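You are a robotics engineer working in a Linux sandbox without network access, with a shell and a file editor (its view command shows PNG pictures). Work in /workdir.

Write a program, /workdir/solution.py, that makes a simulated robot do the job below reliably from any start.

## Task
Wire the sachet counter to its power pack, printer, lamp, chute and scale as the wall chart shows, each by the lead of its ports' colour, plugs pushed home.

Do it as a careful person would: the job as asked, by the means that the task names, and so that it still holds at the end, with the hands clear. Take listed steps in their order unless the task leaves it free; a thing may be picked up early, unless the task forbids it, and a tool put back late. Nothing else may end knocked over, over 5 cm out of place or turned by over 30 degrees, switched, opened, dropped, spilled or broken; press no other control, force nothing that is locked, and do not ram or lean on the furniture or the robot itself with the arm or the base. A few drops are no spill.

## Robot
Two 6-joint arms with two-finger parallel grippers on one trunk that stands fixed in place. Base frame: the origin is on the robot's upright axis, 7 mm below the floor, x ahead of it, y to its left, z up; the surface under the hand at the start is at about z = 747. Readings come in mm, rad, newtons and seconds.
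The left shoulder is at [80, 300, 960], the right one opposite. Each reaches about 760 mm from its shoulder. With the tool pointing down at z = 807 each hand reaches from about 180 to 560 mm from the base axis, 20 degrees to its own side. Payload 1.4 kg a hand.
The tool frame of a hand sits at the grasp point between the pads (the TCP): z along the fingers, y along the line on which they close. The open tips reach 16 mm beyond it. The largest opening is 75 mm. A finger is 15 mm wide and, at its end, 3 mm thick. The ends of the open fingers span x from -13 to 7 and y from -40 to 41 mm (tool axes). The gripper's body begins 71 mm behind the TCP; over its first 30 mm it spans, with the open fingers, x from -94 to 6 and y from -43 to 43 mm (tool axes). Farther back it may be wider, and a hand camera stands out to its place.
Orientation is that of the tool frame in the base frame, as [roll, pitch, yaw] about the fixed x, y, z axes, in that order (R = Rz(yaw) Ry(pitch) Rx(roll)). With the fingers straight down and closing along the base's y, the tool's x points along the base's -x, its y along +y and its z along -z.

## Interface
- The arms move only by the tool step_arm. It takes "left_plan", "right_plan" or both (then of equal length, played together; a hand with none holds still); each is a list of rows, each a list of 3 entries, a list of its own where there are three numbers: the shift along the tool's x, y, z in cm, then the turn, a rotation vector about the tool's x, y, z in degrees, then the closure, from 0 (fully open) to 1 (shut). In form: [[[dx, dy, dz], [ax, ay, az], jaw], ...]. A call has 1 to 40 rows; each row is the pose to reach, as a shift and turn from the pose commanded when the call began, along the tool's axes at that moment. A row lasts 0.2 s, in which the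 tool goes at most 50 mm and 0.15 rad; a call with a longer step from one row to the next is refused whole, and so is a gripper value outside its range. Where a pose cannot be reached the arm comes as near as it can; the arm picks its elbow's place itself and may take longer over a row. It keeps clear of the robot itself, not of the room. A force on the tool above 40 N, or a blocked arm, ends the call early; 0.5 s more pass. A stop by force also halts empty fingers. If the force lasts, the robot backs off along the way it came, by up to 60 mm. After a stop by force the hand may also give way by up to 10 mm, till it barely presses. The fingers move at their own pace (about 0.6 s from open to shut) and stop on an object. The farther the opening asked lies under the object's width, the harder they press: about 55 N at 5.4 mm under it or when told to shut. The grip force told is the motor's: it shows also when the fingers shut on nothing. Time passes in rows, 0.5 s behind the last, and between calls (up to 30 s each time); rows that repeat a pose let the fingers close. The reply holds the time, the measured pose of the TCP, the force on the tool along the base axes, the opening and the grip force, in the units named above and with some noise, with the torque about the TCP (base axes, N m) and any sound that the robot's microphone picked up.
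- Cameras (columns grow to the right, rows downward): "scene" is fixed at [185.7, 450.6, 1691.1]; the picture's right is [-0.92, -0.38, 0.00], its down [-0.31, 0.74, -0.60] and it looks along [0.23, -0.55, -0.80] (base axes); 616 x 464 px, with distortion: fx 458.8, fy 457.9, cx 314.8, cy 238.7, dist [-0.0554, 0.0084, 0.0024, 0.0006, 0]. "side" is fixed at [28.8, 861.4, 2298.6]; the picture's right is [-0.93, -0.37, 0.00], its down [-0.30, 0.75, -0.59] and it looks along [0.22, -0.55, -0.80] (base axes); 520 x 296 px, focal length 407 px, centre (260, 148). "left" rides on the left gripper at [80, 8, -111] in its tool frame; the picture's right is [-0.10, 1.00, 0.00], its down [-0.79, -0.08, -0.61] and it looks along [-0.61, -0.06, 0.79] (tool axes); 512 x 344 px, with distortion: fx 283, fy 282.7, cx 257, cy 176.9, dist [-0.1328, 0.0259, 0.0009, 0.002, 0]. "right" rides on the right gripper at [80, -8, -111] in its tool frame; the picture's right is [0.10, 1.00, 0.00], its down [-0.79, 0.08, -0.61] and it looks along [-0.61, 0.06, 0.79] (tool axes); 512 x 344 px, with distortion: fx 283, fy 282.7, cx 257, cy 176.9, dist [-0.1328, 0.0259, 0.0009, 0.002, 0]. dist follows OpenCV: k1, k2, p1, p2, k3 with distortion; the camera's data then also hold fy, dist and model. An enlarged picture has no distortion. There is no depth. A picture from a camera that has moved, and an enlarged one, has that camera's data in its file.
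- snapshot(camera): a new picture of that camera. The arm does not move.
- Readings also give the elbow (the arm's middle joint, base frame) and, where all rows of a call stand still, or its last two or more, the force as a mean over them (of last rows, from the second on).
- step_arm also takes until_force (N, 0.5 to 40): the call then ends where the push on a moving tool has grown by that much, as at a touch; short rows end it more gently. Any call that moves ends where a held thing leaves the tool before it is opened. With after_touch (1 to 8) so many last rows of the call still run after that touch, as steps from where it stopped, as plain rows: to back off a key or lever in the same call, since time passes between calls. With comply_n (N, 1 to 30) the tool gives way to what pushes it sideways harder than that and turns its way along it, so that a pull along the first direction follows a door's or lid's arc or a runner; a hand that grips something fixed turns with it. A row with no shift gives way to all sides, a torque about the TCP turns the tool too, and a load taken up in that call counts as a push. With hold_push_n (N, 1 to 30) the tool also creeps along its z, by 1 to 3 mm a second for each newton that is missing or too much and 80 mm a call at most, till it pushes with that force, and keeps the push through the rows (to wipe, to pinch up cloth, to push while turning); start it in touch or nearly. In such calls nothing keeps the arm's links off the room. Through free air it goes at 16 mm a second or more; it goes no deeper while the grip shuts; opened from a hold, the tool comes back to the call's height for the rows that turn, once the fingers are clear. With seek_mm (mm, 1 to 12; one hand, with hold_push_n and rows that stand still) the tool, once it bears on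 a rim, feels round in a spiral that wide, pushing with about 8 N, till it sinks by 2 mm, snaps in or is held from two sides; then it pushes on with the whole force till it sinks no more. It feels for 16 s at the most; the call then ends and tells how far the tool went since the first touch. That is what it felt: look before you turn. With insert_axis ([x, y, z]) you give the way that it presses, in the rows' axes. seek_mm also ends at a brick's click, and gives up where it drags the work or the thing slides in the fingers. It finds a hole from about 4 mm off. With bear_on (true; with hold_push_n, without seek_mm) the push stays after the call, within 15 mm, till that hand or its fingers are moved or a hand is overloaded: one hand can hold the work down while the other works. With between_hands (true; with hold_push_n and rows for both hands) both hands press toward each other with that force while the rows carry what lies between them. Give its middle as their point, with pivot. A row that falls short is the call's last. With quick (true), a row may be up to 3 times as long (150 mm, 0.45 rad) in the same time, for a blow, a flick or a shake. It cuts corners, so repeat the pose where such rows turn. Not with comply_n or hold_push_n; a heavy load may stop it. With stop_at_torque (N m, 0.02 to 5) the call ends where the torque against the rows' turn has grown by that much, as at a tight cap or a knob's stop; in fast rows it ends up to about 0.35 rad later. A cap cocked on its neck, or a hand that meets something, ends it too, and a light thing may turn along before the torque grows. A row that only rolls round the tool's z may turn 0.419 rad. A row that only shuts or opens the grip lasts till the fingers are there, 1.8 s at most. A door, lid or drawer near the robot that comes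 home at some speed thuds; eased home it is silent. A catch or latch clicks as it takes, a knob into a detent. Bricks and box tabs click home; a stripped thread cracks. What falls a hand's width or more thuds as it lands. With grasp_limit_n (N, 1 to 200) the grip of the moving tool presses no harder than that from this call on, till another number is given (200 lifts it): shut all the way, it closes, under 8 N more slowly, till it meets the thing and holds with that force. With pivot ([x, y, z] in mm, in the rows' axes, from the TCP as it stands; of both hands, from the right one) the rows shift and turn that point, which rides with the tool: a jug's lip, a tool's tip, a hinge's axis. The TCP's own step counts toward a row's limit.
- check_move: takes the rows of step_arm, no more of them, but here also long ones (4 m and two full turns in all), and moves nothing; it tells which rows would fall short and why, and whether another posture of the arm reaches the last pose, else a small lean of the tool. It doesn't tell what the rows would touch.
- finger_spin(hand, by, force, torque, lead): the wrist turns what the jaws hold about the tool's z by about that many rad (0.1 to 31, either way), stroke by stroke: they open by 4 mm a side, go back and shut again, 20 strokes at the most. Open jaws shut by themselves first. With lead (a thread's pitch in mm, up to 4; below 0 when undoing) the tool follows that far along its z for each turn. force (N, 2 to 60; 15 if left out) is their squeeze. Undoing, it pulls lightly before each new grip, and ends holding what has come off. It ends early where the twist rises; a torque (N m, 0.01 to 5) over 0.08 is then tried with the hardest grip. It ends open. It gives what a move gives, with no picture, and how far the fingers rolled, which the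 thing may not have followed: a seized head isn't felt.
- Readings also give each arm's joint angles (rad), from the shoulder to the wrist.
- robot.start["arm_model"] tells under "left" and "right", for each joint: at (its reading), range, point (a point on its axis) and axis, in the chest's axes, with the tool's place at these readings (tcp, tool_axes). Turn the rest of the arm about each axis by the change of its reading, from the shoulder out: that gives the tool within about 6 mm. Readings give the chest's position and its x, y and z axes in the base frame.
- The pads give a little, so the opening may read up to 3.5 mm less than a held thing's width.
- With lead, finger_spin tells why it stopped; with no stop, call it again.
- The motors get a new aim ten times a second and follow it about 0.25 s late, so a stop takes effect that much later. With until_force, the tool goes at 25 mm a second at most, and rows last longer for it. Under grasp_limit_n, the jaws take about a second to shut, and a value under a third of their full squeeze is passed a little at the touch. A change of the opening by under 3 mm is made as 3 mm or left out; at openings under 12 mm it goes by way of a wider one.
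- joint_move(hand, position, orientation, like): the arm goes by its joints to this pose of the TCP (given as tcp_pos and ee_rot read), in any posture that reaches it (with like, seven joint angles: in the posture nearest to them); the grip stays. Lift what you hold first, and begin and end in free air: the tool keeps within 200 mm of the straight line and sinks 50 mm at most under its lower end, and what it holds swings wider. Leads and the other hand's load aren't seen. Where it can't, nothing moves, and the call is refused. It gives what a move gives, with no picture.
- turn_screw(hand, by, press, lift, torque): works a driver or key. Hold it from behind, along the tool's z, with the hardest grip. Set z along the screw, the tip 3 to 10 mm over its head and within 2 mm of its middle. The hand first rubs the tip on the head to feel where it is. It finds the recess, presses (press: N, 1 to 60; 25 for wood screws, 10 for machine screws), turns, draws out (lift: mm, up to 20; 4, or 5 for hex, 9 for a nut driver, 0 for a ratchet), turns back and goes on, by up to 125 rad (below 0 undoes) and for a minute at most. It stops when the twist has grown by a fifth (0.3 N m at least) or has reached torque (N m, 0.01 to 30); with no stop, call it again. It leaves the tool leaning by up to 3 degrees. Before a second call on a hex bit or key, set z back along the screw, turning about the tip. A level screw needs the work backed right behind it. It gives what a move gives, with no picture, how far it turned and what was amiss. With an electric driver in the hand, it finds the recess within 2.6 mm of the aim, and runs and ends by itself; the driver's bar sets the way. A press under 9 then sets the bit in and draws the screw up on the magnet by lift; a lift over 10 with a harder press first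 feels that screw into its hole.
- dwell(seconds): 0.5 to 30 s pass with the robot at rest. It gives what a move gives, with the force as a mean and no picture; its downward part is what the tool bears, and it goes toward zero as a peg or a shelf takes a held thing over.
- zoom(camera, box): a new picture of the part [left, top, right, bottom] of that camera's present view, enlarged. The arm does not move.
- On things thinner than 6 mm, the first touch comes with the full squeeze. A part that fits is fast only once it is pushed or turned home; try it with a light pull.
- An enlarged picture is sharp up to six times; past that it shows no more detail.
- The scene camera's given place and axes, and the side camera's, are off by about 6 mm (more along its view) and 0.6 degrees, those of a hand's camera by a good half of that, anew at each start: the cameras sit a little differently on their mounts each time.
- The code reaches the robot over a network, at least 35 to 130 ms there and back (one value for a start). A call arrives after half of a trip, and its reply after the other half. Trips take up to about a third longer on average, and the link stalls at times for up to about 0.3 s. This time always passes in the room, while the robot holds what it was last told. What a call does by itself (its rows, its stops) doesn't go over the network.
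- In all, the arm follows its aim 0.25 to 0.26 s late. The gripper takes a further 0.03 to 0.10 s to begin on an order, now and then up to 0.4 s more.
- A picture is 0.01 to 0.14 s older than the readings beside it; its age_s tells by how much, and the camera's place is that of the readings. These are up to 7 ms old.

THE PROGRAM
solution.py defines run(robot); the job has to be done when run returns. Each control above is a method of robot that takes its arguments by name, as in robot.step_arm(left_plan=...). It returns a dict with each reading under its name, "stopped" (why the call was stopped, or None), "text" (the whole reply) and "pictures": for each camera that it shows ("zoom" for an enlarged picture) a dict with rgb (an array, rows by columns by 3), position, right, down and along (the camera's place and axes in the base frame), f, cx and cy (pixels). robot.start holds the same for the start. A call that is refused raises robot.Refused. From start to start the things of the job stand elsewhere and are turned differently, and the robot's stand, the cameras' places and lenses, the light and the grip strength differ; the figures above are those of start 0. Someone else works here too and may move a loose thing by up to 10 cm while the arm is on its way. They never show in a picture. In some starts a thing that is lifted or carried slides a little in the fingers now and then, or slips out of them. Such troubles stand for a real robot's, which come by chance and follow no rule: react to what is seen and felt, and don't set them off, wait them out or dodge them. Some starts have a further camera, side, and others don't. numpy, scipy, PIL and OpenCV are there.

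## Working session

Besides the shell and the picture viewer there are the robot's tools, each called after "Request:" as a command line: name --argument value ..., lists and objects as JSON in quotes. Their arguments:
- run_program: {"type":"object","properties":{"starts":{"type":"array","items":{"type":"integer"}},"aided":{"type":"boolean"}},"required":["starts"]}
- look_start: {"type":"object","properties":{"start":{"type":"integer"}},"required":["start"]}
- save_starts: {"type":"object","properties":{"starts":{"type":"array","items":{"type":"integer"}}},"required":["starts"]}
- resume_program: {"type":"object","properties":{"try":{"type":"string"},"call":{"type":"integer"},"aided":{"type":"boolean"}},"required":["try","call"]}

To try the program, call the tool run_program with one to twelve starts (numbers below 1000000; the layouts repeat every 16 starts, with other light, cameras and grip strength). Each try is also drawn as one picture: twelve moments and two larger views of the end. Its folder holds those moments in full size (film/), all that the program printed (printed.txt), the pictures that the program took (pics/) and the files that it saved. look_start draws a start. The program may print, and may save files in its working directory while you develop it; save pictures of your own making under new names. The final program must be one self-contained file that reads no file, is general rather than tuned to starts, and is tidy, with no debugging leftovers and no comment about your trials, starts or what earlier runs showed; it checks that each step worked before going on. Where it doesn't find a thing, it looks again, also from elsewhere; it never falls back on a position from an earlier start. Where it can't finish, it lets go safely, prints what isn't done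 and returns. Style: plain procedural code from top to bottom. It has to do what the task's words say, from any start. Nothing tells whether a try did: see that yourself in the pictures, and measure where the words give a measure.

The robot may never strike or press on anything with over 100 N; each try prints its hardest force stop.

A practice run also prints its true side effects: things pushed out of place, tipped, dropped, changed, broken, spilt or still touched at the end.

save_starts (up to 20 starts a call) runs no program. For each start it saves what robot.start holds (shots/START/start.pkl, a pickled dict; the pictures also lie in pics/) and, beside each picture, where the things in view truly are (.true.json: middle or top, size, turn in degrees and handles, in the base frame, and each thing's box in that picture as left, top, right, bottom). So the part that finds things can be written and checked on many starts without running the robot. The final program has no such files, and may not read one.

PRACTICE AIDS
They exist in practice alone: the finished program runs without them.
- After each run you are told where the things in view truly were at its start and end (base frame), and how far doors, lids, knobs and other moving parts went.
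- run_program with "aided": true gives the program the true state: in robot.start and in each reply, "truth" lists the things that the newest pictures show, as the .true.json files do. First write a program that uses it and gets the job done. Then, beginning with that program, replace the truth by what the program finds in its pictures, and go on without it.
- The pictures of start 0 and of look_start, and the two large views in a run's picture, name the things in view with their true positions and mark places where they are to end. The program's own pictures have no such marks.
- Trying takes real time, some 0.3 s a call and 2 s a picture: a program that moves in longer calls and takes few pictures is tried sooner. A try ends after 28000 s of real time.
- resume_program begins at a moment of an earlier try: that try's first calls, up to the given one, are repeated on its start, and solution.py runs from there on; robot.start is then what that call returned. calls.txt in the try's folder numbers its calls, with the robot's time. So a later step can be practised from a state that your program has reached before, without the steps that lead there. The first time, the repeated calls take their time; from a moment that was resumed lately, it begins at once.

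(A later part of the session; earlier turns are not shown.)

```bash
cd /workdir && cat src/e_grip.py
```

```text
# ---------------------------------------------------------------- taking and laying down

def grip_pose(pitch, along, roll=0, flip=0, radius=RADIUS, opening=0.0):
    """The tool in the frame of a thing that lies on the table, with the open fingers touching the table."""
    lean, tilt = np.radians(pitch), np.radians(roll)
    height = 6.5 * abs(np.sin(lean)) + 16 * np.cos(lean) - radius / np.cos(tilt) + (opening / 2 + 3) * abs(np.tan(tilt))
    return pose(turn("x", tilt), [along, 0, 0]) @ tool(flip, pitch, [0, 0, height])


def plugging_grip(skew=0, pitch=LEAN):
    return pose(turn("z", np.radians(skew)), [-6, 0, 0]) @ grip_pose(pitch, -6.5)


def opening_for(colour, behind=0.0, grip=np.eye(4)):
    """How far the fingers open to take a lead this far behind its plug."""
    return 15.0 if behind else WIDTH[colour] + 12 + 18 * abs(grip[0, 1])


def above(T, height=LIFT):
    """A pose over T; a hand that leans aside draws back along that lean."""
    aside = T[:3, 1] * T[2, 1]
    return shifted(T, -height * aside[0], -height * aside[1], height)


def ports_of(colour):
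    """The ports that a lead is plugged into."""
    return [port for port in S["plugged"] if COLOURS[port % 5] == colour]


def tether_of(colour, behind=0.0):
    """Where a lead is already plugged in, and how far from there the hand may carry it."""
    return (cord_start(ports_of(colour)[0]), LEAD - behind - 65) if ports_of(colour) else None


def apart_from(plug, colour, points):
    """The points that do not belong to this plug."""
    x, y, _ = apply(inv(plug), points).T
    return points[box_distance(x - PIN[colour] / 2, y, BODY + PIN[colour] / 2, WIDTH[colour] / 2, 1) > 2]


def free_room(colour, thing, behind, grip, clouds):
    """How far the other leads stay from a grasp. Those that hang in the air are less surely placed."""
    others = np.concatenate([apart_from(thing, colour, clouds[other]) if other in ("black", "white") and not behind else clouds[other]
                             for other in clouds if other != colour])
    doubt = np.clip((others[:, 2] - TABLE - 8) / 2, 0, 5)
    return (distance_to(thing @ grip, opening_for(colour, behind, grip), others) - doubt).min(initial=50.0)


def sight_plug(hand, colour, guess, spread, reach):
    """Takes a close picture of a plug; gives its pose and the line of sight."""
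    view = look_at(hand, guess[:3, 3], reach)
    plug, match = fit_plug(view, colour, guess, spread)
    if match < 0.8:
        plug, match = max((plug, match), fit_plug(view, colour, guess, 2 * np.array(spread)), key=lambda fit: fit[1])
    if match < 0.6:
        raise Trouble("the %s plug is not where it was expected" % colour)
    ray = plug[:3, 3] - view["camera"][:3, 3]
    return plug, ray / np.linalg.norm(ray)


def find_again(move):
    """Looks from close by for the plug or piece of cord that is to be taken. From there, shadows pass for black."""
    hand, colour, thing = move["hand"], move["colour"], move["thing"]
    layers, clouds = make_map([look_at(hand, thing[:3, 3], 70)])
    found = [cord_at(clouds[colour], thing[:2, 3], heading_of(thing))] if move["behind"] else find_plugs(layers, clouds, colour)
    del clouds["black"]
    for now in found:
        if now is not None and np.linalg.norm(gap(now, thing) * [40, 40, 40, 1, 1, 1]) < 22:
            dev_print("  again", gap(now, thing)[2:5] * [57, 1, 1], free_room(colour, now, move["behind"], move["grip"], clouds))  # DEV
            if free_room(colour, now, move["behind"], move["grip"], clouds) < -2:
                raise Trouble("another lead is in the way of the %s one" % colour)
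            return now
    S["sighted"] = [] if move["behind"] else found
    raise Trouble("the %s lead does not lie as it seemed to" % colour)


def check_held(hand, colour, behind=0.0, flat=True):
    """Raises unless the fingers hold a cord, a plug, or, with flat, a plug the right way up."""
    least, most = (WIDTH[colour] - 3.5, WIDTH[colour] + 1) if flat else (2 * RADIUS - 3.5, 2 * WIDTH[colour] - 12)
    if not (EMPTY if behind else least) < S["reply"][hand + "_width"] < (2 * CORD + 1 if behind else most):
        raise Trouble("the fingers do not hold the %s lead" % colour)


def pick_up(move, thing, height=LIFT):
    """Lowers the fingers to the table around a thing, shuts and lifts them. Tells how far ahead it sits in them."""
    hand, goal = move["hand"], thing @ move["grip"]
    if room_at(hand, goal, S["opening"][hand]) < 0:
        raise Trouble("no room to take the %s lead" % move["colour"])
    S["sighted"], aim = [], goal
    settle(hand, above(goal, 16), TIPS, [1.8, 1.8, 4])
    for _ in range(2):
        steer(hand, shifted(aim, z=2), TIPS)
        settle(hand, aim, TIPS, [2, 2, 3], 2)
        press(hand, aim, TIPS, [0, 0, -5.5 - 9 * abs(goal[2, 1]) if move["behind"] else -3.5])
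        dev_print("  down", gap(here(hand), goal) * [57, 57, 57, 1, 1, 1])  # DEV
        miss = (apply(here(hand), TIPS) - apply(goal, TIPS))[:2]
        if abs(miss @ goal[:2, 1]) < 2.5 or not move["behind"]:
            break
        aim = shifted(goal, *(-0.7 * miss))
    set_fingers(hand, 0.0)
    if not move["behind"] and 2 * RADIUS - 3.5 < S["reply"][hand + "_width"] < WIDTH[move["colour"]] - 3.5:
        S["on edge"].add(move["port"])
    along = apply(move["grip"] @ inv(here(hand)), thing[:3, 3])[0]
    dev_print("  shut", S["reply"][hand + "_width"], along)  # DEV
    check_held(hand, move["colour"], move["behind"], move["target"] is None)
    glide(hand, above(goal, height), 14)
    check_held(hand, move["colour"], move["behind"], move["target"] is None)
    return along


def release(hand, place, height=LIFT):
    """Opens the hand and lifts it off a place. A bent cord stays wedged in it until it is wide open."""
    opening = max(S["opening"][hand], min(S["reply"][hand + "_width"] + 13, 30))
    set_fingers(hand, opening)
    for rise in (min(18, height), height):
        q = joints_for(hand, best_pose(hand, [shifted(above(place, rise), x=x) for x in (0, -rise / 3, rise / 3)], 4))
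        play(hand, between(hand, S["aim"][hand], q, 15.0))
        S["opening"][hand] = max(opening, min(opening + 2 * clearance(hand, q, opening) - 6, 60))


def is_flat(colour):
    return WIDTH[colour] > 2 * RADIUS


def carry_height(move, clouds):
    """How high a lead is carried. Lifting a cord far from its plug twists it, and may turn a flat plug onto its edge."""
    colour, grip, step = move["colour"], move["grip"], gap(move["target"], move["thing"])
    below = {**clouds, **dict.fromkeys(move["over"], np.zeros((0, 3)))}
    for height in (24, 34, 44) if is_flat(colour) and move["behind"] > 90 else ():
        way = [above(nudge(move["thing"], share * step) @ grip, height) for share in np.linspace(0, 1, 21)]
        if all(room_at(move["hand"], T, 17.0) > 8 and free_room(colour, T @ inv(grip), move["behind"], grip, below) > 3 for T in way):
            return height
    return LIFT


def shift_lead(move, clouds):
    """Takes a plug, or the cord behind it, from above and lays it where it is easier to get at."""
    hand, colour, grip, height = move["hand"], move["colour"], move["grip"], carry_height(move, clouds)
    S["opening"][hand] = opening_for(colour, move["behind"])
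    travel(hand, above(move["thing"] @ grip))
    pick_up(move, find_again(move), height)
    goal = shifted(move["target"] @ grip, z=2 + 6 * abs(grip[2, 1]) + 10 * (hand in S["stopped"]))
    if height < LIFT:
        glide(hand, above(goal, height))
    else:
        travel(hand, above(goal), tether_of(colour, move["behind"]))
    glide(hand, above(goal, 10), 14)
    settle(hand, goal, TIPS, [8, 8, 3], 2)
    dev_print("  laid", height, gap(here(hand), goal) * [57, 57, 57, 1, 1, 1], S["reply"][hand + "_width"])  # DEV
    release(hand, goal)


# ---------------------------------------------------------------- plugging in

def sight_port(hand, port, plug):
    """Where this hand finds the port's seat, judged by the plates around it. plug hides a part of them."""
    view = look_at(hand, port_place(port), 70)
    solids = [apply(seat(other), solid) for other in S["plugged"] for solid in plug_solids(COLOURS[other % 5])[:2]]
    solids += [apply(plug, solid) for solid in plug_solids(COLOURS[port % 5])]
    view["free"] *= 1 - cover(view, view["camera"], solids, 1.5)
    arm = np.eye(6)
    arm[3:, :3] = np.cross(np.eye(3), port_place(port) - view["camera"][:3, 3]).T
    prior, camera = arm.T @ np.diag(np.array([0.008, 0.008, 0.008, 3, 2, 2]) ** -2.0) @ arm, view["camera"]
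    for blur in (3, 2, 2, 1, 1, 0, 0):
        plates = {other: match_plate(view, camera, port_place(other), COLOURS[other % 5], blur) for other in range(10)}
        plates = {other: plate for other, plate in plates.items()
                  if plate and plate["quality"] > (0.25 if blur else 0.6) and (other % 5 or blur < 3)}
        share = {other: 1.0 if other == port else 0.2 for other in plates}
        H = prior + sum(share[other] * plate["H"] for other, plate in plates.items())
        b = sum(share[other] * plate["b"] for other, plate in plates.items()) - prior @ gap(camera, view["camera"])
        camera = nudge(camera, np.linalg.solve(H, b))
    dev_print("  port", port, gap(view["camera"] @ inv(camera) @ seat(port), seat(port))[3:], {k: round(p["quality"], 2) for k, p in plates.items()})  # DEV
    return view["camera"] @ inv(camera) @ seat(port)


def least_lean(T):
    """How far the hand has to lean back from the pose T for its knuckle to stay off the counter."""
    x, _, z = apply(T, KNUCKLE)
    return (x + 1) / z


def leaned(T, tip, lean):
    R = turn("y", -max(lean, least_lean(T)))
    return T @ pose(R, tip - R @ tip)


def push_home(hand, home, tip, pin):
    """Pushes a plug that touches its port, harder and harder while it goes in, till it snaps home. One that binds is rocked.

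    After the snap it follows through. Then it eases off, and tells how far the plug is short of its seat.
    """
    def short():
        return apply(home, tip)[0] - apply(here(hand), tip)[0]

    strained = 0
    for force, lean in PUSHES:
        if force > 13 and short() > pin - 2.5 or force > 21 and short() > 5.5 or short() < -8:
            break
        if force > 21:
            press_harder(hand, force)
        else:
            press(hand, shifted(leaned(home, tip, lean), x=min(5 - short(), 2)), tip, [force, 0, 0], 4)
            strained = force
        dev_print("  push", force, apply(here(hand), tip) - apply(home, tip) + [pin, 0, 0], turn("z", -S["cal"][0]) @ S["reply"][hand + "_wrist_force"], gap(here(hand), home)[:3] * 57)  # DEV
        if S["snaps"] or S["reply"]["stopped"] or S["reply"][hand + "_width"] < 2 * RADIUS - 3.5:
            break
    if S["snaps"] and force < 21 and not S["reply"]["stopped"]:
        strained = min(force + 3, 20)
        press(hand, shifted(home, x=min(5 - short(), 2)), tip, [strained, 0, 0], 3)
        dev_print("  follow", strained, apply(here(hand), tip) - apply(home, tip) + [pin, 0, 0], felt_push(hand))  # DEV
    rest = shifted(home, *(apply(here(hand), tip) - apply(home, tip)))
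    if S["reply"]["stopped"]:
        strained = 0
    if hand not in S["stopped"]:
        press(hand, rest, tip, [1, 0, 0], 1)
    while hand in S["stopped"] and felt_push(hand) > 3 and strained > -15:
        strained -= np.clip(felt_push(hand) / 2, 2, 8)
        press(hand, shifted(rest, x=5 * min(strained, 0)), tip, [max(strained, 0), 0, 0], 1)
        dev_print("  ease", strained, felt_push(hand), apply(here(hand), tip) - apply(home, tip) + [pin, 0, 0], gap(here(hand), home)[:3] * 57)  # DEV
    return short()


def leave_port(hand, port):
    S["plugged"] = sorted({*S["plugged"], port})
    if S["snaps"]:
        S["snapped"][port] = OUT_AFTER_SNAP
    set_fingers(hand, opening_for(COLOURS[port % 5]))
    glide(hand, shifted(here(hand), x=-25, z=45), 14)


def take_plug(move):
    """Takes a plug from behind, after two close looks from different sides. Gives it in the tool frame."""
    hand, colour = move["hand"], move["colour"]
    S["opening"][hand] = opening_for(colour, 0, move["grip"])
    travel(hand, best_pose(hand, [above(move["thing"] @ plugging_grip(move["skew"], pitch), 65) for pitch in (15, 25, 35, LEAN)]))
    first, steep = sight_plug(hand, colour, find_again(move), [0.1, 2, 4, 4, 1.5, 0.1], 30)
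    move["grip"] = inv(first) @ best_pose(hand, [first @ plugging_grip(move["skew"] + more) for more in (0, 6, -6, 12, -12)], 6)
    S["opening"][hand] = opening_for(colour, 0, move["grip"])
    travel(hand, above(first @ move["grip"], 26))
    plug, flat = sight_plug(hand, colour, first, [3, 3, 1.5, 0.1, 2, 3.5], 26)
    along = np.linalg.lstsq(np.c_[flat, steep], first[:3, 3] - plug[:3, 3], rcond=None)[0][0]
    ahead = pick_up(move, pose(turn("z", np.radians(heading_of(plug))), plug[:3, 3] + flat * np.clip(along, -7, 7)))
    return inv(plugging_grip()) @ pose(np.eye(3), [ahead, 0, 0])


def plug_in(hand, port, held):
    """Carries the held plug to its port, lines it up by sight and pushes it in.

    A push that misses the hole tells by touch how far ahead the plug sits in the fingers.
    """
    colour, grip = COLOURS[port % 5], plugging_grip()
    before = best_pose(hand, [shifted(seat(port) @ inv(held), x=x) for x in (-55, -45, -35, -25)])
    away = min(PIN[colour] + 20, seat(port)[0, 3] - (before @ held)[0, 3])
    travel(hand, shifted(before, z=24), tether_of(colour))
    glide(hand, shifted(seat(port) @ inv(held), x=-away, z=-2), 10)
    for _ in range(5):
        check_held(hand, colour)
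        plug, _ = sight_plug(hand, colour, here(hand) @ held, [1.5, 3, 0.8, 1, 0.5, 1.5], 19)
        held = inv(here(hand)) @ plug
        dev_print("  held", gap(grip @ held, np.eye(4)) * [57, 57, 57, 1, 1, 1], S["reply"][hand + "_width"])  # DEV
        home, tip = sight_port(hand, port, plug) @ inv(held), apply(held, [BODY + PIN[colour], 0, 0])
        if least_lean(home) > 0.12 or np.abs(gap(grip @ held, np.eye(4))[:3]).max() > 0.2:
            raise Trouble("the %s plug sits askew in the fingers" % colour)
        dev_print("  lean", max(0, least_lean(home)) * 57, apply(home, KNUCKLE)[0])  # DEV
        home = leaned(home, tip, 0)
        S["snaps"] = 0
        settle(hand, shifted(home, x=-PIN[colour] - 3), tip, [2, 0.9, 0.9])
        steer(hand, shifted(home, x=-PIN[colour] + 2), tip)
        dev_print("  touch", apply(here(hand), tip) - apply(home, tip) + [PIN[colour], 0, 0])  # DEV
        check_held(hand, colour)
        short = push_home(hand, home, tip, PIN[colour])
        if short < 5 or S["snaps"]:
            leave_port(hand, port)
            return S["snaps"] or check_port(port)
        if hand in S["stopped"]:
            break
        for pull in (4, 8, 12, 16):
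            if apply(here(hand), tip)[0] > apply(home, tip)[0] - PIN[colour] + 2.5:
                press(hand, shifted(home, x=-PIN[colour]), tip, [-pull, 0, 0], 4)
                dev_print("  pull", pull, apply(here(hand), tip) - apply(home, tip) + [PIN[colour], 0, 0])  # DEV
        if apply(here(hand), tip)[0] > apply(home, tip)[0] - PIN[colour] + 2.5:
            push_home(hand, home, tip, PIN[colour])
            leave_port(hand, port)
            return check_port(port)
        glide(hand, shifted(home, x=-away), 7)
        held = held @ pose(np.eye(3), [0.8 * np.clip(short - PIN[colour], -2.5, 6), 0, 0])
    raise Trouble("the %s plug does not go in" % colour)


def hands_for(port):
    """The hands that can plug into this port, the nearer one first."""
    home = seat(port) @ plugging_grip()
    able = [hand for hand in SIDE if joint_room(joints_for(hand, home)) > 0.15 and room_at(hand, shifted(home, x=-30), 17.0) > 5]
    return sorted(able, key=lambda hand: abs(joints_for(hand, home)[0]))


def sight_seated(hand, port):
    """Looks at a port from above. Gives its seat and how far the plug stands out of it, or None without a plug."""
    y = port_place(port)[1]
    S["opening"][hand] = opening_for(COLOURS[port % 5])
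    travel(hand, best_pose(hand, [tool(0, pitch, [x, y, 70]) for pitch, x in ((0, -108), (12, -95), (25, -80), (LEAN, -60))]))
    home = sight_port(hand, port, seat(port))
    view = look_at(hand, home[:3, 3], 32)
    fits = [fit_plug(view, COLOURS[port % 5], shifted(home, x=-out), [0.5, 1, 1, 1.2, 0.4, 0.3]) for out in (0, 3, 6, 9)]
    plug, match = max(fits, key=lambda fit: fit[1])
    dev_print("seated", port, home[0, 3] - plug[0, 3], [round(fit[1], 2) for fit in fits])  # DEV
    return home, home[0, 3] - plug[0, 3] if match > 0.6 else None


def push_again(hand, port, home, out):
    """Grips a plug that stands out of its port and pushes it home."""
    colour, grip = COLOURS[port % 5], shifted(plugging_grip(), x=-2)
    travel(hand, shifted(home @ grip, x=-out - 20, z=35))
    settle(hand, shifted(home @ grip, x=-out - 4, z=16), TIPS, [2, 1.5, 3])
    settle(hand, shifted(home @ grip, x=-out), TIPS, [2, 1.2, 1.5])
    set_fingers(hand, 0.0)
    check_held(hand, colour)
    S["snaps"] = 0
    push_home(hand, home @ grip, apply(inv(grip), [BODY + PIN[colour], 0, 0]), PIN[colour])
    leave_port(hand, port)


def check_port(port):
    """Makes sure that a plug is home: heard to snap, and seen at its seat. Forgets it if it has come out."""
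    def is_home():
        return out is not None and port in S["snapped"] and out < S["snapped"][port]

    hand = hands_for(port)[0]
    make_way_for(hand)
    home, out = sight_seated(hand, port)
    if out is not None and not is_home():
        push_again(hand, port, home, out)
        home, out = sight_seated(hand, port)
    if out is None:
        S["plugged"].remove(port)
        S["snapped"].pop(port, None)
    return is_home()


def let_go(hand):
    """After a mishap: puts down what the hand holds, opens it and draws it back."""
    if is_parked(hand):
        return
    now, width = here(hand), S["reply"][hand + "_width"]
    x, _, z = apply(now, TIPS)
    stops = [now]
    if S["opening"][hand] == 0 and width > EMPTY and z > TABLE + 15 and x < -2 * BODY - 2:
        lower = [shifted(now, x=min(0, -75 - x), z=share * (TABLE + 6 - z)) for share in (0, 0.25, 0.5, 0.75, 1)]
        stops += itertools.takewhile(lambda T: room_at(hand, T, width) > 0, lower)
    for T in stops:
        play(hand, between(hand, S["aim"][hand], joints_for(hand, T), 8.0))
    release(hand, stops[-1], np.clip(40 - lowest(hand, stops[-1]), 10, 75))
```

```bash
cd /workdir && cat src/f_plan.py
```

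```text
# ---------------------------------------------------------------- choosing the next move

def survey(first):
    """Pictures of the whole table, from both hands in turn and from other places each time."""
    views = []
    for hand in sorted(SIDE, key=lambda hand: hand != first):
        make_way_for(hand)
        y = 200 * SIDE[hand] - 10 + 35 * np.sin(2.4 * S["surveys"])
        near = [tool(0, pitch, [x, y, 195]) for pitch in (-12, 0, 15) for x in range(-280, -150, 10)]
        near = [T for T in near if apply(bench_in_base(S["cal"]) @ T, camera_mount(hand)[:3, 3])[0] > TRUNK_FRONT + 10]
        far = [tool(0, pitch, [-160, y, 195]) for pitch in (0, 10, 20)]
        for poses in (far, near) if hand == first else (near, far):
            travel(hand, best_pose(hand, poses))
            if S["opening"][hand] and set_fingers(hand, 0.0) > EMPTY:
                raise Trouble("a lead hangs in the %s hand" % hand)
            views += [look(hand, box) for box in ((0, 0, 300, 202), (212, 0, 512, 202))]
    S["surveys"] += 1
    return views


def on_table(places):
    return np.c_[places, np.full(len(places), TABLE + 5)]


def loose_ends(colour, layers, clouds):
    """The ends of a lead that are still to be plugged in. Adds the lead's hidden parts to its cloud."""
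    ports = sorted((port for port in range(10) if COLOURS[port % 5] == colour), key=lambda port: port_place(port)[1])
    free = [port for port in ports if port not in S["plugged"]]
    if not free or len(clouds[colour]) < 30:
        return []
    seen = [next((near for near in S["sighted"] if np.linalg.norm(near[:2, 3] - plug[:2, 3]) < 10), plug)
            for plug in find_plugs(layers, clouds, colour)[:4]]
    middle, readings = clouds[colour][len(clouds[colour]) // 2, :2], []
    for plugs in itertools.combinations(seen, min(len(seen), len(free))):
        known = [plug[:2, 3] for plug in plugs] + [cord_start(port)[:2] for port in ports if port not in free]
        readings.append((list(plugs), trace(clouds[colour], *(known or [trace(clouds[colour], middle)[-1]]))))
    plugs, line = max(readings, key=lambda reading: min(STEP * len(reading[1]), 0.7 * LEAD))
    hidden = max(0.0, LEAD - STEP * len(line) - BODY * (2 - len(free))) * len(known[:1])
    lines = [line, line[::-1]] if plugs else [line[::-1], line]
    ends = [{"colour": colour, "plug": plug, "line": line, "hidden": hidden * (plug is None)}
            for plug, line, _ in zip(plugs + [None, None], lines, free)]
    for end, port in zip(sorted(ends, key=lambda end: end["line"][0, 1]), free):
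        end["port"] = port
    outlines = [apply(plug, solid)[:, :2] for plug in plugs for solid in plug_solids(colour)]
    clouds[colour] = np.concatenate([clouds[colour], *map(on_table, [line] + outlines)])
    return ends


def inside(places):
    """How far places are from the table's edges."""
    return np.min([to_edge(places), places[..., 0] - MAP_CORNER[0], places[..., 1] - MAP_CORNER[1]], axis=0)


def openness(places):
    """How far places are from the table's edges and from under the robot's trunk."""
    ahead = apply(bench_in_base(S["cal"]), on_table(places))[:, 0] - TRUNK_FRONT - 30
    return np.min([inside(places), ahead, places[:, 1] - MAP_CORNER[1] - 50], axis=0)


def plan_spots():
    """A grid of places and headings for laying a plug down, and how surely each hand can take it there."""
    grid = np.stack(np.meshgrid(np.arange(-230.0, -35, 20), np.arange(-460.0, 401, 25), np.arange(-180.0, 180, 20), indexing="ij"), -1)
    S["spots"], S["handy"] = grid.reshape(-1, 3), {}
    for hand in SIDE:
        able = [room_at(hand, lying(*spot) @ plugging_grip(), 29.0) > 6 for spot in S["spots"]]
        surely = uniform_filter(np.reshape(able, grid.shape[:3]) * 1.0, 3, mode=["nearest", "nearest", "wrap"]).ravel()
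        S["handy"][hand] = NearestNDInterpolator(S["spots"], surely * (1 + np.array(able)) / 2)


def direction(headings):
    return np.c_[np.cos(np.radians(headings)), np.sin(np.radians(headings))]


def dragged(line, held, plugged, shifts, turns):
    """How a lead lies when its point number held is shifted and turned in each of these ways, and once it is let go.

    The lead is a chain of springy links that rubs on the table; points are complex numbers here.
    """
    nodes, shifts, turns = line @ [1, 1j], shifts @ [[1], [1j]], np.radians(turns)[:, None]
    order, links = np.arange(len(nodes)), np.diff(nodes)
    chain, bends = np.tri(len(nodes), len(links), -1), np.diff(np.eye(len(links) + 2)[2:], axis=0)
    springs = SPRING * bends.T * np.where(order[:-2], 1, 50) @ bends
    friction = np.select([order < 2, order >= len(nodes) - 2], [PLUG_DRAG, 1e4 if plugged else PLUG_DRAG], 1)
    start = np.r_[line[0], np.unwrap(np.angle(links))]
    state, now, speed, lies = start + 0 * turns, nodes + 0 * turns, 0 * turns, {}
    for share in np.arange(1, 29) / 20:
        gripped = np.isin(order - held, (0, 1)) & (share <= 1)
        weight = 1e4 * gripped + friction * (np.abs(order - held) / 36 if share <= 1 else 1) / (speed + 0.6)
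        miss = gripped * (now - nodes[held] - share * shifts - (nodes - nodes[held]) * np.exp(1j * share * turns))
        J = np.dstack([np.ones(now.shape), np.full(now.shape, 1j), 1j * chain * np.diff(now)[:, None]])
        weighted = J.conj().transpose(0, 2, 1) * weight[:, None]
        pull = (weighted @ miss[..., None]).real + ((state - SET * start) @ springs)[..., None]
        step = np.linalg.solve((weighted @ J).real + springs, pull)[..., 0]
        state = state - step / np.maximum(1, np.abs(step[:, 2:]).max(1, keepdims=True) / 0.3)
        after = state[:, :2] @ [[1], [1j]] + np.abs(links) * np.exp(1j * state[:, 2:]) @ chain.T
        now, speed = after, np.abs(after - now)
        lies["held" if share <= 1 else "let go"] = np.dstack([now.real, now.imag])
    return lies["held"], lies["let go"]


def bends_of(lines):
    return wrap(np.diff(bearing(np.diff(lines, axis=-2))))


def hazard(lines, port):
    """What speaks against these lies of a lead: near the table's edge or the devices, out of reach, kinked or curled."""
    bends = bends_of(lines)
    curl = bends.sum(1) * np.sign(port_place(port)[1] - port_place((port + 5) % 10)[1])
    one, other = np.triu_indices(lines.shape[1], 7)
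    apart = np.linalg.norm(lines[:, one] - lines[:, other], axis=2).min(1, initial=50)
    return (3 * np.maximum(0, 45 - inside(lines[:, [0, -1]])).sum(1) + np.maximum(0, 25 - inside(lines).min(1))
            + 0.5 * np.maximum(0, 50 - openness(lines[:, -1])) + 0.2 * np.maximum(0, lines[..., 0].max(1) + 40)
            + 0.3 * np.maximum(0, np.abs(bends).max(1) - 25) + 0.2 * np.maximum(0, np.abs(curl - 75) - 125) + 0.8 * (50 - apart))


def carry(end, behind, thing, places, headings):
    """The cost of carrying a lead to these places, and the spots where its plug then comes to lie.

    Sharp bends stay in the cord and may twist a flat plug onto its edge.
    """
    line, tether, turns = end["line"][::3], tether_of(end["colour"], behind), wrap(headings - heading_of(thing))
    cost = (np.linalg.norm(places - thing[:2, 3], axis=1) / 100) ** 2 + np.abs(turns) * behind / 1000
    if tether:
        cost += 1000 * (np.linalg.norm(places - tether[0][:2], axis=1) > tether[1])
    if len(line) < 5:
        return cost, np.c_[places, headings]
    bent, lines = dragged(line, round((behind - end["hidden"]) / 3 / STEP), bool(tether), places - thing[:2, 3], turns)
    kinks = np.maximum(0, np.abs(bends_of(bent)) - np.maximum(20, np.abs(bends_of(line)))).sum(1)
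    cost += kinks * (0.4 if is_flat(end["colour"]) else 0.15)
    headings = bearing(lines[:, 0] - lines[:, 1])
    cost += np.maximum(0, hazard(lines, end["port"]) - hazard(line[None], end["port"]) / 2)
    return cost, np.c_[lines[:, 0] + end["hidden"] * direction(headings), headings]


def detour(colour, places):
    """How far places lie to the left or right of both ports of a lead."""
    right, left = sorted(port_place(port)[1] for port in range(10) if COLOURS[port % 5] == colour)
    return np.maximum(places[:, 1] - left, right - places[:, 1])


def crossings(end, layers, clouds):
    """For each lead that lies over this one, how far behind the plug it does so."""
    along = np.arange(0, max(1, STEP * (len(end["line"]) - 1) - HANG / 2 * len(ports_of(end["colour"]))))
    line = np.array([np.interp(along, STEP * np.arange(len(end["line"])), part) for part in end["line"].T]).T
    shown, over = sample(layers[end["colour"]], line - MAP_CORNER), {}
    for other in COLOURS:
        if other != end["colour"] and len(clouds[other]):
            apart, nearest = cKDTree(clouds[other][:, :2]).query(line)
            hanging = (clouds[other][nearest, 2] > TABLE + 12) | (len(ports_of(other)) == 2)
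            under = (apart < 3) & (hanging | (shown < 0.4 * np.median(shown)))
            if under.any():
                over[other] = along[under] + end["hidden"]
    return over


def beyond(start, places, points):
    """How far the straight ways from start to these places go past a cloud of points."""
    first = np.full(90, np.inf)
    for spread in (-3, 0, 3):
        np.minimum.at(first, np.int32((bearing(points - start) + spread) % 360 // 4) % 90, np.linalg.norm(points - start, axis=1))
    return np.linalg.norm(places - start, axis=1) - first[np.int32(bearing(places - start) % 360 // 4) % 90]


def tangle_cost(end, behind, start, places, clouds):
    """What speaks against carrying a lead that lies under others: it lifts them, or hooks round them."""
    cost = np.zeros(len(places))
    for other, along in end["over"].items():
        finished, points = len(ports_of(other)) == 2, clouds[other][:, :2]
        cost += max(0, 130 - np.abs(along - behind).min()) * (0.1 if finished else 0.2)
        cost += 3 * max(0, 60 - to_edge(points).min()) * (not ports_of(other))
        if along.max() > behind:
            for outside, weight in ((-np.inf, 6), (25, 30), (75, 120)) if finished else ((-np.inf, 35),):
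                cost += weight * np.clip(beyond(start, places, points[detour(end["colour"], points) > outside]) / 50, 0, 1)
    return cost


def tried_cost(colour, kind, places):
    earlier = [place for other, done, place in S["tried"] if (other, done) == (colour, kind)]
    return 14 * np.exp(-(cdist(places, np.reshape(earlier, (-1, 2))) / 35) ** 2).sum(1)


def plug_moves(end, clouds):
    """The ways to plug this end in as it lies."""
    colour, plug, goal, moves = end["colour"], end["plug"], cord_start(end["port"])[None, :2], []
    way = min(60, carry(end, 0, plug, goal, np.zeros(1))[0][0]) + tangle_cost(end, 0, plug[:2, 3], goal, clouds)[0]
    for (rank, hand), skew in itertools.product(enumerate(hands_for(end["port"])), SKEWS):
        grip = plugging_grip(skew)
        free = free_room(colour, plug, 0, grip, clouds)
        room = min(room_at(hand, above(plug @ grip, height), opening_for(colour, 0, grip)) for height in (0, LIFT / 2, LIFT))
        if room > 5 and free > 2.5:
            cost = way + 150 * (end["port"] in S["on edge"]) + 2 * rank + 0.25 * abs(skew) + 0.5 * max(0, 14 - room) + max(0, 7 - free)
            cost += tried_cost(colour, "plug", [plug[:2, 3]])[0]
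            moves.append(dict(end, hand=hand, thing=plug, behind=0, grip=grip, skew=skew, target=None, cost=cost))
    return moves


def steep_grips(end, clouds):
    """The ways to take this end from above, by its plug or by its cord: for each hand and turn, the best."""
    colour, line = end["colour"], end["line"]
    things = [(0, end["plug"])] + [(STEP * k + end["hidden"], cord_at(clouds[colour], line[k], bearing(line[k - 2] - line[k + 2])))
                                   for k in range(9, len(line) - 14, 3)]
    for behind, thing in things:
        if thing is None or openness(thing[None, :2, 3])[0] < (-25 if to_edge(thing[:2, 3]) > 12 else np.inf):
            continue
        opening, best = opening_for(colour, behind), {}
        around = dict(clouds, own=on_table(line[np.abs(STEP * np.arange(len(line)) + end["hidden"] - behind) > 60]))
        for flip, (pitch, roll) in itertools.product((0, 180), TILTS[:4] if end["port"] in S["on edge"] else TILTS):
            along = -10 * np.sin(np.radians(pitch)) * (-1 if flip else 1)
            grip = shifted(grip_pose(pitch, along, roll, flip, CORD if behind else RADIUS, opening), y=roll / (7 if behind else 22))
            free = free_room(colour, thing, behind, grip, around)
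            for hand in SIDE if free > 2.5 else []:
                room = min(room_at(hand, above(thing @ grip, height), opening) for height in (0, LIFT))
                cost = 0.1 * abs(pitch) + 0.2 * abs(roll) + 0.5 * max(0, 16 - room) + max(0, 7 - free)
                cost += tried_cost(colour, "take", [thing[:2, 3]])[0]
                if behind:
                    cost += 6 + 0.04 * behind + 0.9 * abs(roll) + 0.8 * max(0, pitch - 20)
                    cost += 0.2 * max(0, behind + HANG + 40 - LEAD) * len(ports_of(colour)) + 60 * (end["port"] in S["on edge"])
                if room > 4 and cost < best.get((hand, flip), {"cost": np.inf})["cost"]:
                    best[hand, flip] = dict(end, hand=hand, thing=thing, behind=behind, grip=grip, cost=cost)
        if best:
            yield list(best.values())


def spot_costs(end, clouds, spots):
    """How badly each spot suits this end's plug."""
    colour, places, ahead = end["colour"], spots[:, :2], direction(spots[:, 2])
    others = cKDTree(np.concatenate([clouds[other][:, :2] for other in clouds if other != colour]))
    clear = np.min([others.query(places + along * ahead)[0] + bonus for along, bonus in ((-40, 10), (-15, 0), (5, 0), (25, 5))], axis=0)
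    cost = 30 * (1 - np.max([S["handy"][hand](spots) for hand in hands_for(end["port"])], axis=0))
    cost += np.maximum(0, 36 - clear) + np.maximum(0, 40 - openness(places)) + np.maximum(0, places[:, 0] + 70)
    for other in COLOURS:
        if len(ports_of(other)) == 2:
            outside = detour(colour, clouds[other])
            cost += 40 * (detour(colour, places) > outside[outside > 75].min(initial=np.inf) - 20)
    return cost + tried_cost(colour, "lay", places) + 0.02 * np.linalg.norm(places - cord_start(end["port"])[:2], axis=1)


def shift_moves(end, clouds, limit):
    """The ways to lay this end down elsewhere that cost less than limit. A rough guess picks those worth working out."""
    headings, line, suits, moves = S["spots"][:, 2], end["line"], spot_costs(end, clouds, S["spots"]), []
    for grips in steep_grips(end, clouds):
        behind, thing = grips[0]["behind"], grips[0]["thing"]
        tipping = end["port"] in S["on edge"] and not behind
        tip = pose(turn("x", TIP * (-1) ** (S["surveys"] // 2)), [0, 0, 9]) if tipping else np.eye(4)
        places = S["spots"][:, :2] - behind * direction(headings)
        base = 12 + np.maximum(0, 20 - openness(places)) + 1000 * (np.abs(wrap(headings - heading_of(thing))) > 120)
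        base += np.maximum(tangle_cost(end, behind, thing[:2, 3], places, clouds),
                           tangle_cost(end, behind, line[0], cord_start(end["port"])[None, :2], clouds))
        to_plug = line[0] - places
        trailing = np.abs(wrap(headings - bearing(to_plug))) + np.maximum(0, behind - end["hidden"] + 30 - np.linalg.norm(to_plug, axis=1))
        rough = base + suits + max(0, behind - 35) * trailing / 400 + 0.08 * np.linalg.norm(places - thing[:2, 3], axis=1)
        picks = [pick for pick in np.argsort(rough)[:500] if min(move["cost"] for move in grips) + rough[pick] < limit + 25]
        if not picks:
            continue
        cost, landed = carry(end, behind, thing, places[picks], headings[picks])
        cost += base[picks] + spot_costs(end, clouds, landed)
        for move, best in itertools.product(grips, np.argsort(cost)):
            target = lying(*places[picks[best]], headings[picks[best]], CORD if behind else RADIUS) @ tip
            if (move["cost"] + cost[best] < limit
                    and all(room_at(move["hand"], above(target @ move["grip"], height), 29.0) > 12 for height in (0, LIFT))
                    and free_room(end["colour"], target, behind, move["grip"], clouds) > 0):
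                limit = move["cost"] + cost[best]
                moves.append(dict(move, target=target, landed=landed[best], tipping=tipping, cost=limit))
    return moves


def next_move(ends, layers, clouds):
    """The best move. Leads on top come first, and those near the devices, as the others will hang over them."""
    best = {"cost": np.inf}
    seated = [apply(seat(port), solid) for port in S["plugged"] for solid in plug_solids(COLOURS[port % 5])[:2]]
    clouds = dict(clouds, seated=np.concatenate(seated + [np.zeros((0, 3))]))
    for end in ends:
        end["over"], out = crossings(end, layers, clouds), -end["line"][:, 0].mean()
        end["depth"] = 0.7 * out + 0.2 * min(out, 110) + 40 * sum(not ports_of(other) for other in end["over"])
    for end in ends:
        begun = ports_of(end["colour"]) or any(colour == end["colour"] for colour, _, _ in S["tried"][-1:])
        waiting = 80 + end["depth"] - min(other["depth"] for other in ends if not ports_of(other["colour"]) or other is end)
        end["turn"] = (0 if begun else waiting) + 20 * (end["port"] < 5 and not ports_of(end["colour"]))
        end["turn"] += 10 * max(0, sum(colour == end["colour"] for colour, _, _ in S["tried"]) - 36)
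    for end in sorted(ends, key=lambda end: end["turn"]):
        moves = plug_moves(end, clouds) if end["plug"] is not None else []
        limit = min([best["cost"] - end["turn"]] + [move["cost"] for move in moves])
        if limit > 12:
            moves += shift_moves(end, clouds, limit)
        dev_print("  end", end["colour"], end["port"], end["line"][0].round(), end["plug"] is not None, round(end["hidden"]), {c: (int(a.min()), int(a.max())) for c, a in end["over"].items()}, round(end["turn"]), [(m["hand"][0], m["behind"], m["target"] is None, round(m["cost"])) for m in moves[-2:]])  # DEV
        best = min([best] + [dict(move, cost=move["cost"] + end["turn"]) for move in moves], key=lambda move: move["cost"])
    return best if "hand" in best else None


# ---------------------------------------------------------------- the job

def do_next_move():
    """Looks the table over and makes the move that helps most. A try that fails is remembered twice."""
    views = survey(min(SIDE, key=is_parked))
    if "spots" not in S:
        find_edge(views)
        plan_spots()
    layers, clouds = make_map(views)
    ends = [end for colour in COLOURS for end in loose_ends(colour, layers, clouds)]
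    move = next_move(ends, layers, clouds)
    dev_move(views, clouds, ends, move)  # DEV
    S["idle"] = 0 if move else S["idle"] + 1
    if move is None:
        raise Trouble("no lead can be taken as it lies")
    make_way_for(move["hand"])
    if move["target"] is None:
        S["tried"] += [(move["colour"], "plug", move["thing"][:2, 3])] * 2
        plug_in(move["hand"], move["port"], take_plug(move))
    else:
        S["tried"] += [(move["colour"], "lay", move["landed"][:2])]
        S["tried"] += [(move["colour"], "take", move["thing"][:2, 3])] * 2
        shift_lead(move, clouds)
        if move["tipping"]:
            S["on edge"].discard(move["port"])
    S["tried"].pop()


def attempt(step, *arguments):
    """Runs a step. If it fails, says why and brings the hands back to a safe state."""
    try:
        return step(*arguments)
    except (Trouble, S["robot"].Refused) as trouble:
        print("Setback:", trouble)
        dev_print("TROUBLE", trouble)  # DEV
        for hand in SIDE:
            let_go(hand)
    return None


def wire_up():
    """Makes moves till all plugs are in or nothing more helps. Then looks at them all, and gives those that are home."""
    for _ in range(MOVES - S["surveys"]):
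        while S["suspect"]:
            attempt(check_port, S["suspect"].pop())
        if len(S["plugged"]) == 10 or S["idle"] == 5:
            break
        attempt(do_next_move)
    return [port for port in sorted(S["plugged"], key=lambda port: port_place(port)[1]) if attempt(check_port, port)]


def run(robot):
    home = []
    try:
        get_ready(robot)
        for _ in range(3):
            home = wire_up()
            if len(home) == 10 and not S["suspect"]:
                break
        for hand in SIDE:
            S["opening"][hand] = OPEN
            attempt(park, hand)
    except (Trouble, robot.Refused) as trouble:
        print("Giving up:", trouble)
    for port in sorted(set(range(10)) - set(home)):
        print("Not done: the %s plug is not seen home in the %s." % (COLOURS[port % 5], DEVICES[port - 5] if port > 4 else "counter"))
    print("%d of 10 plugs are home." % len(home))
    dev_end(home)  # DEV
```

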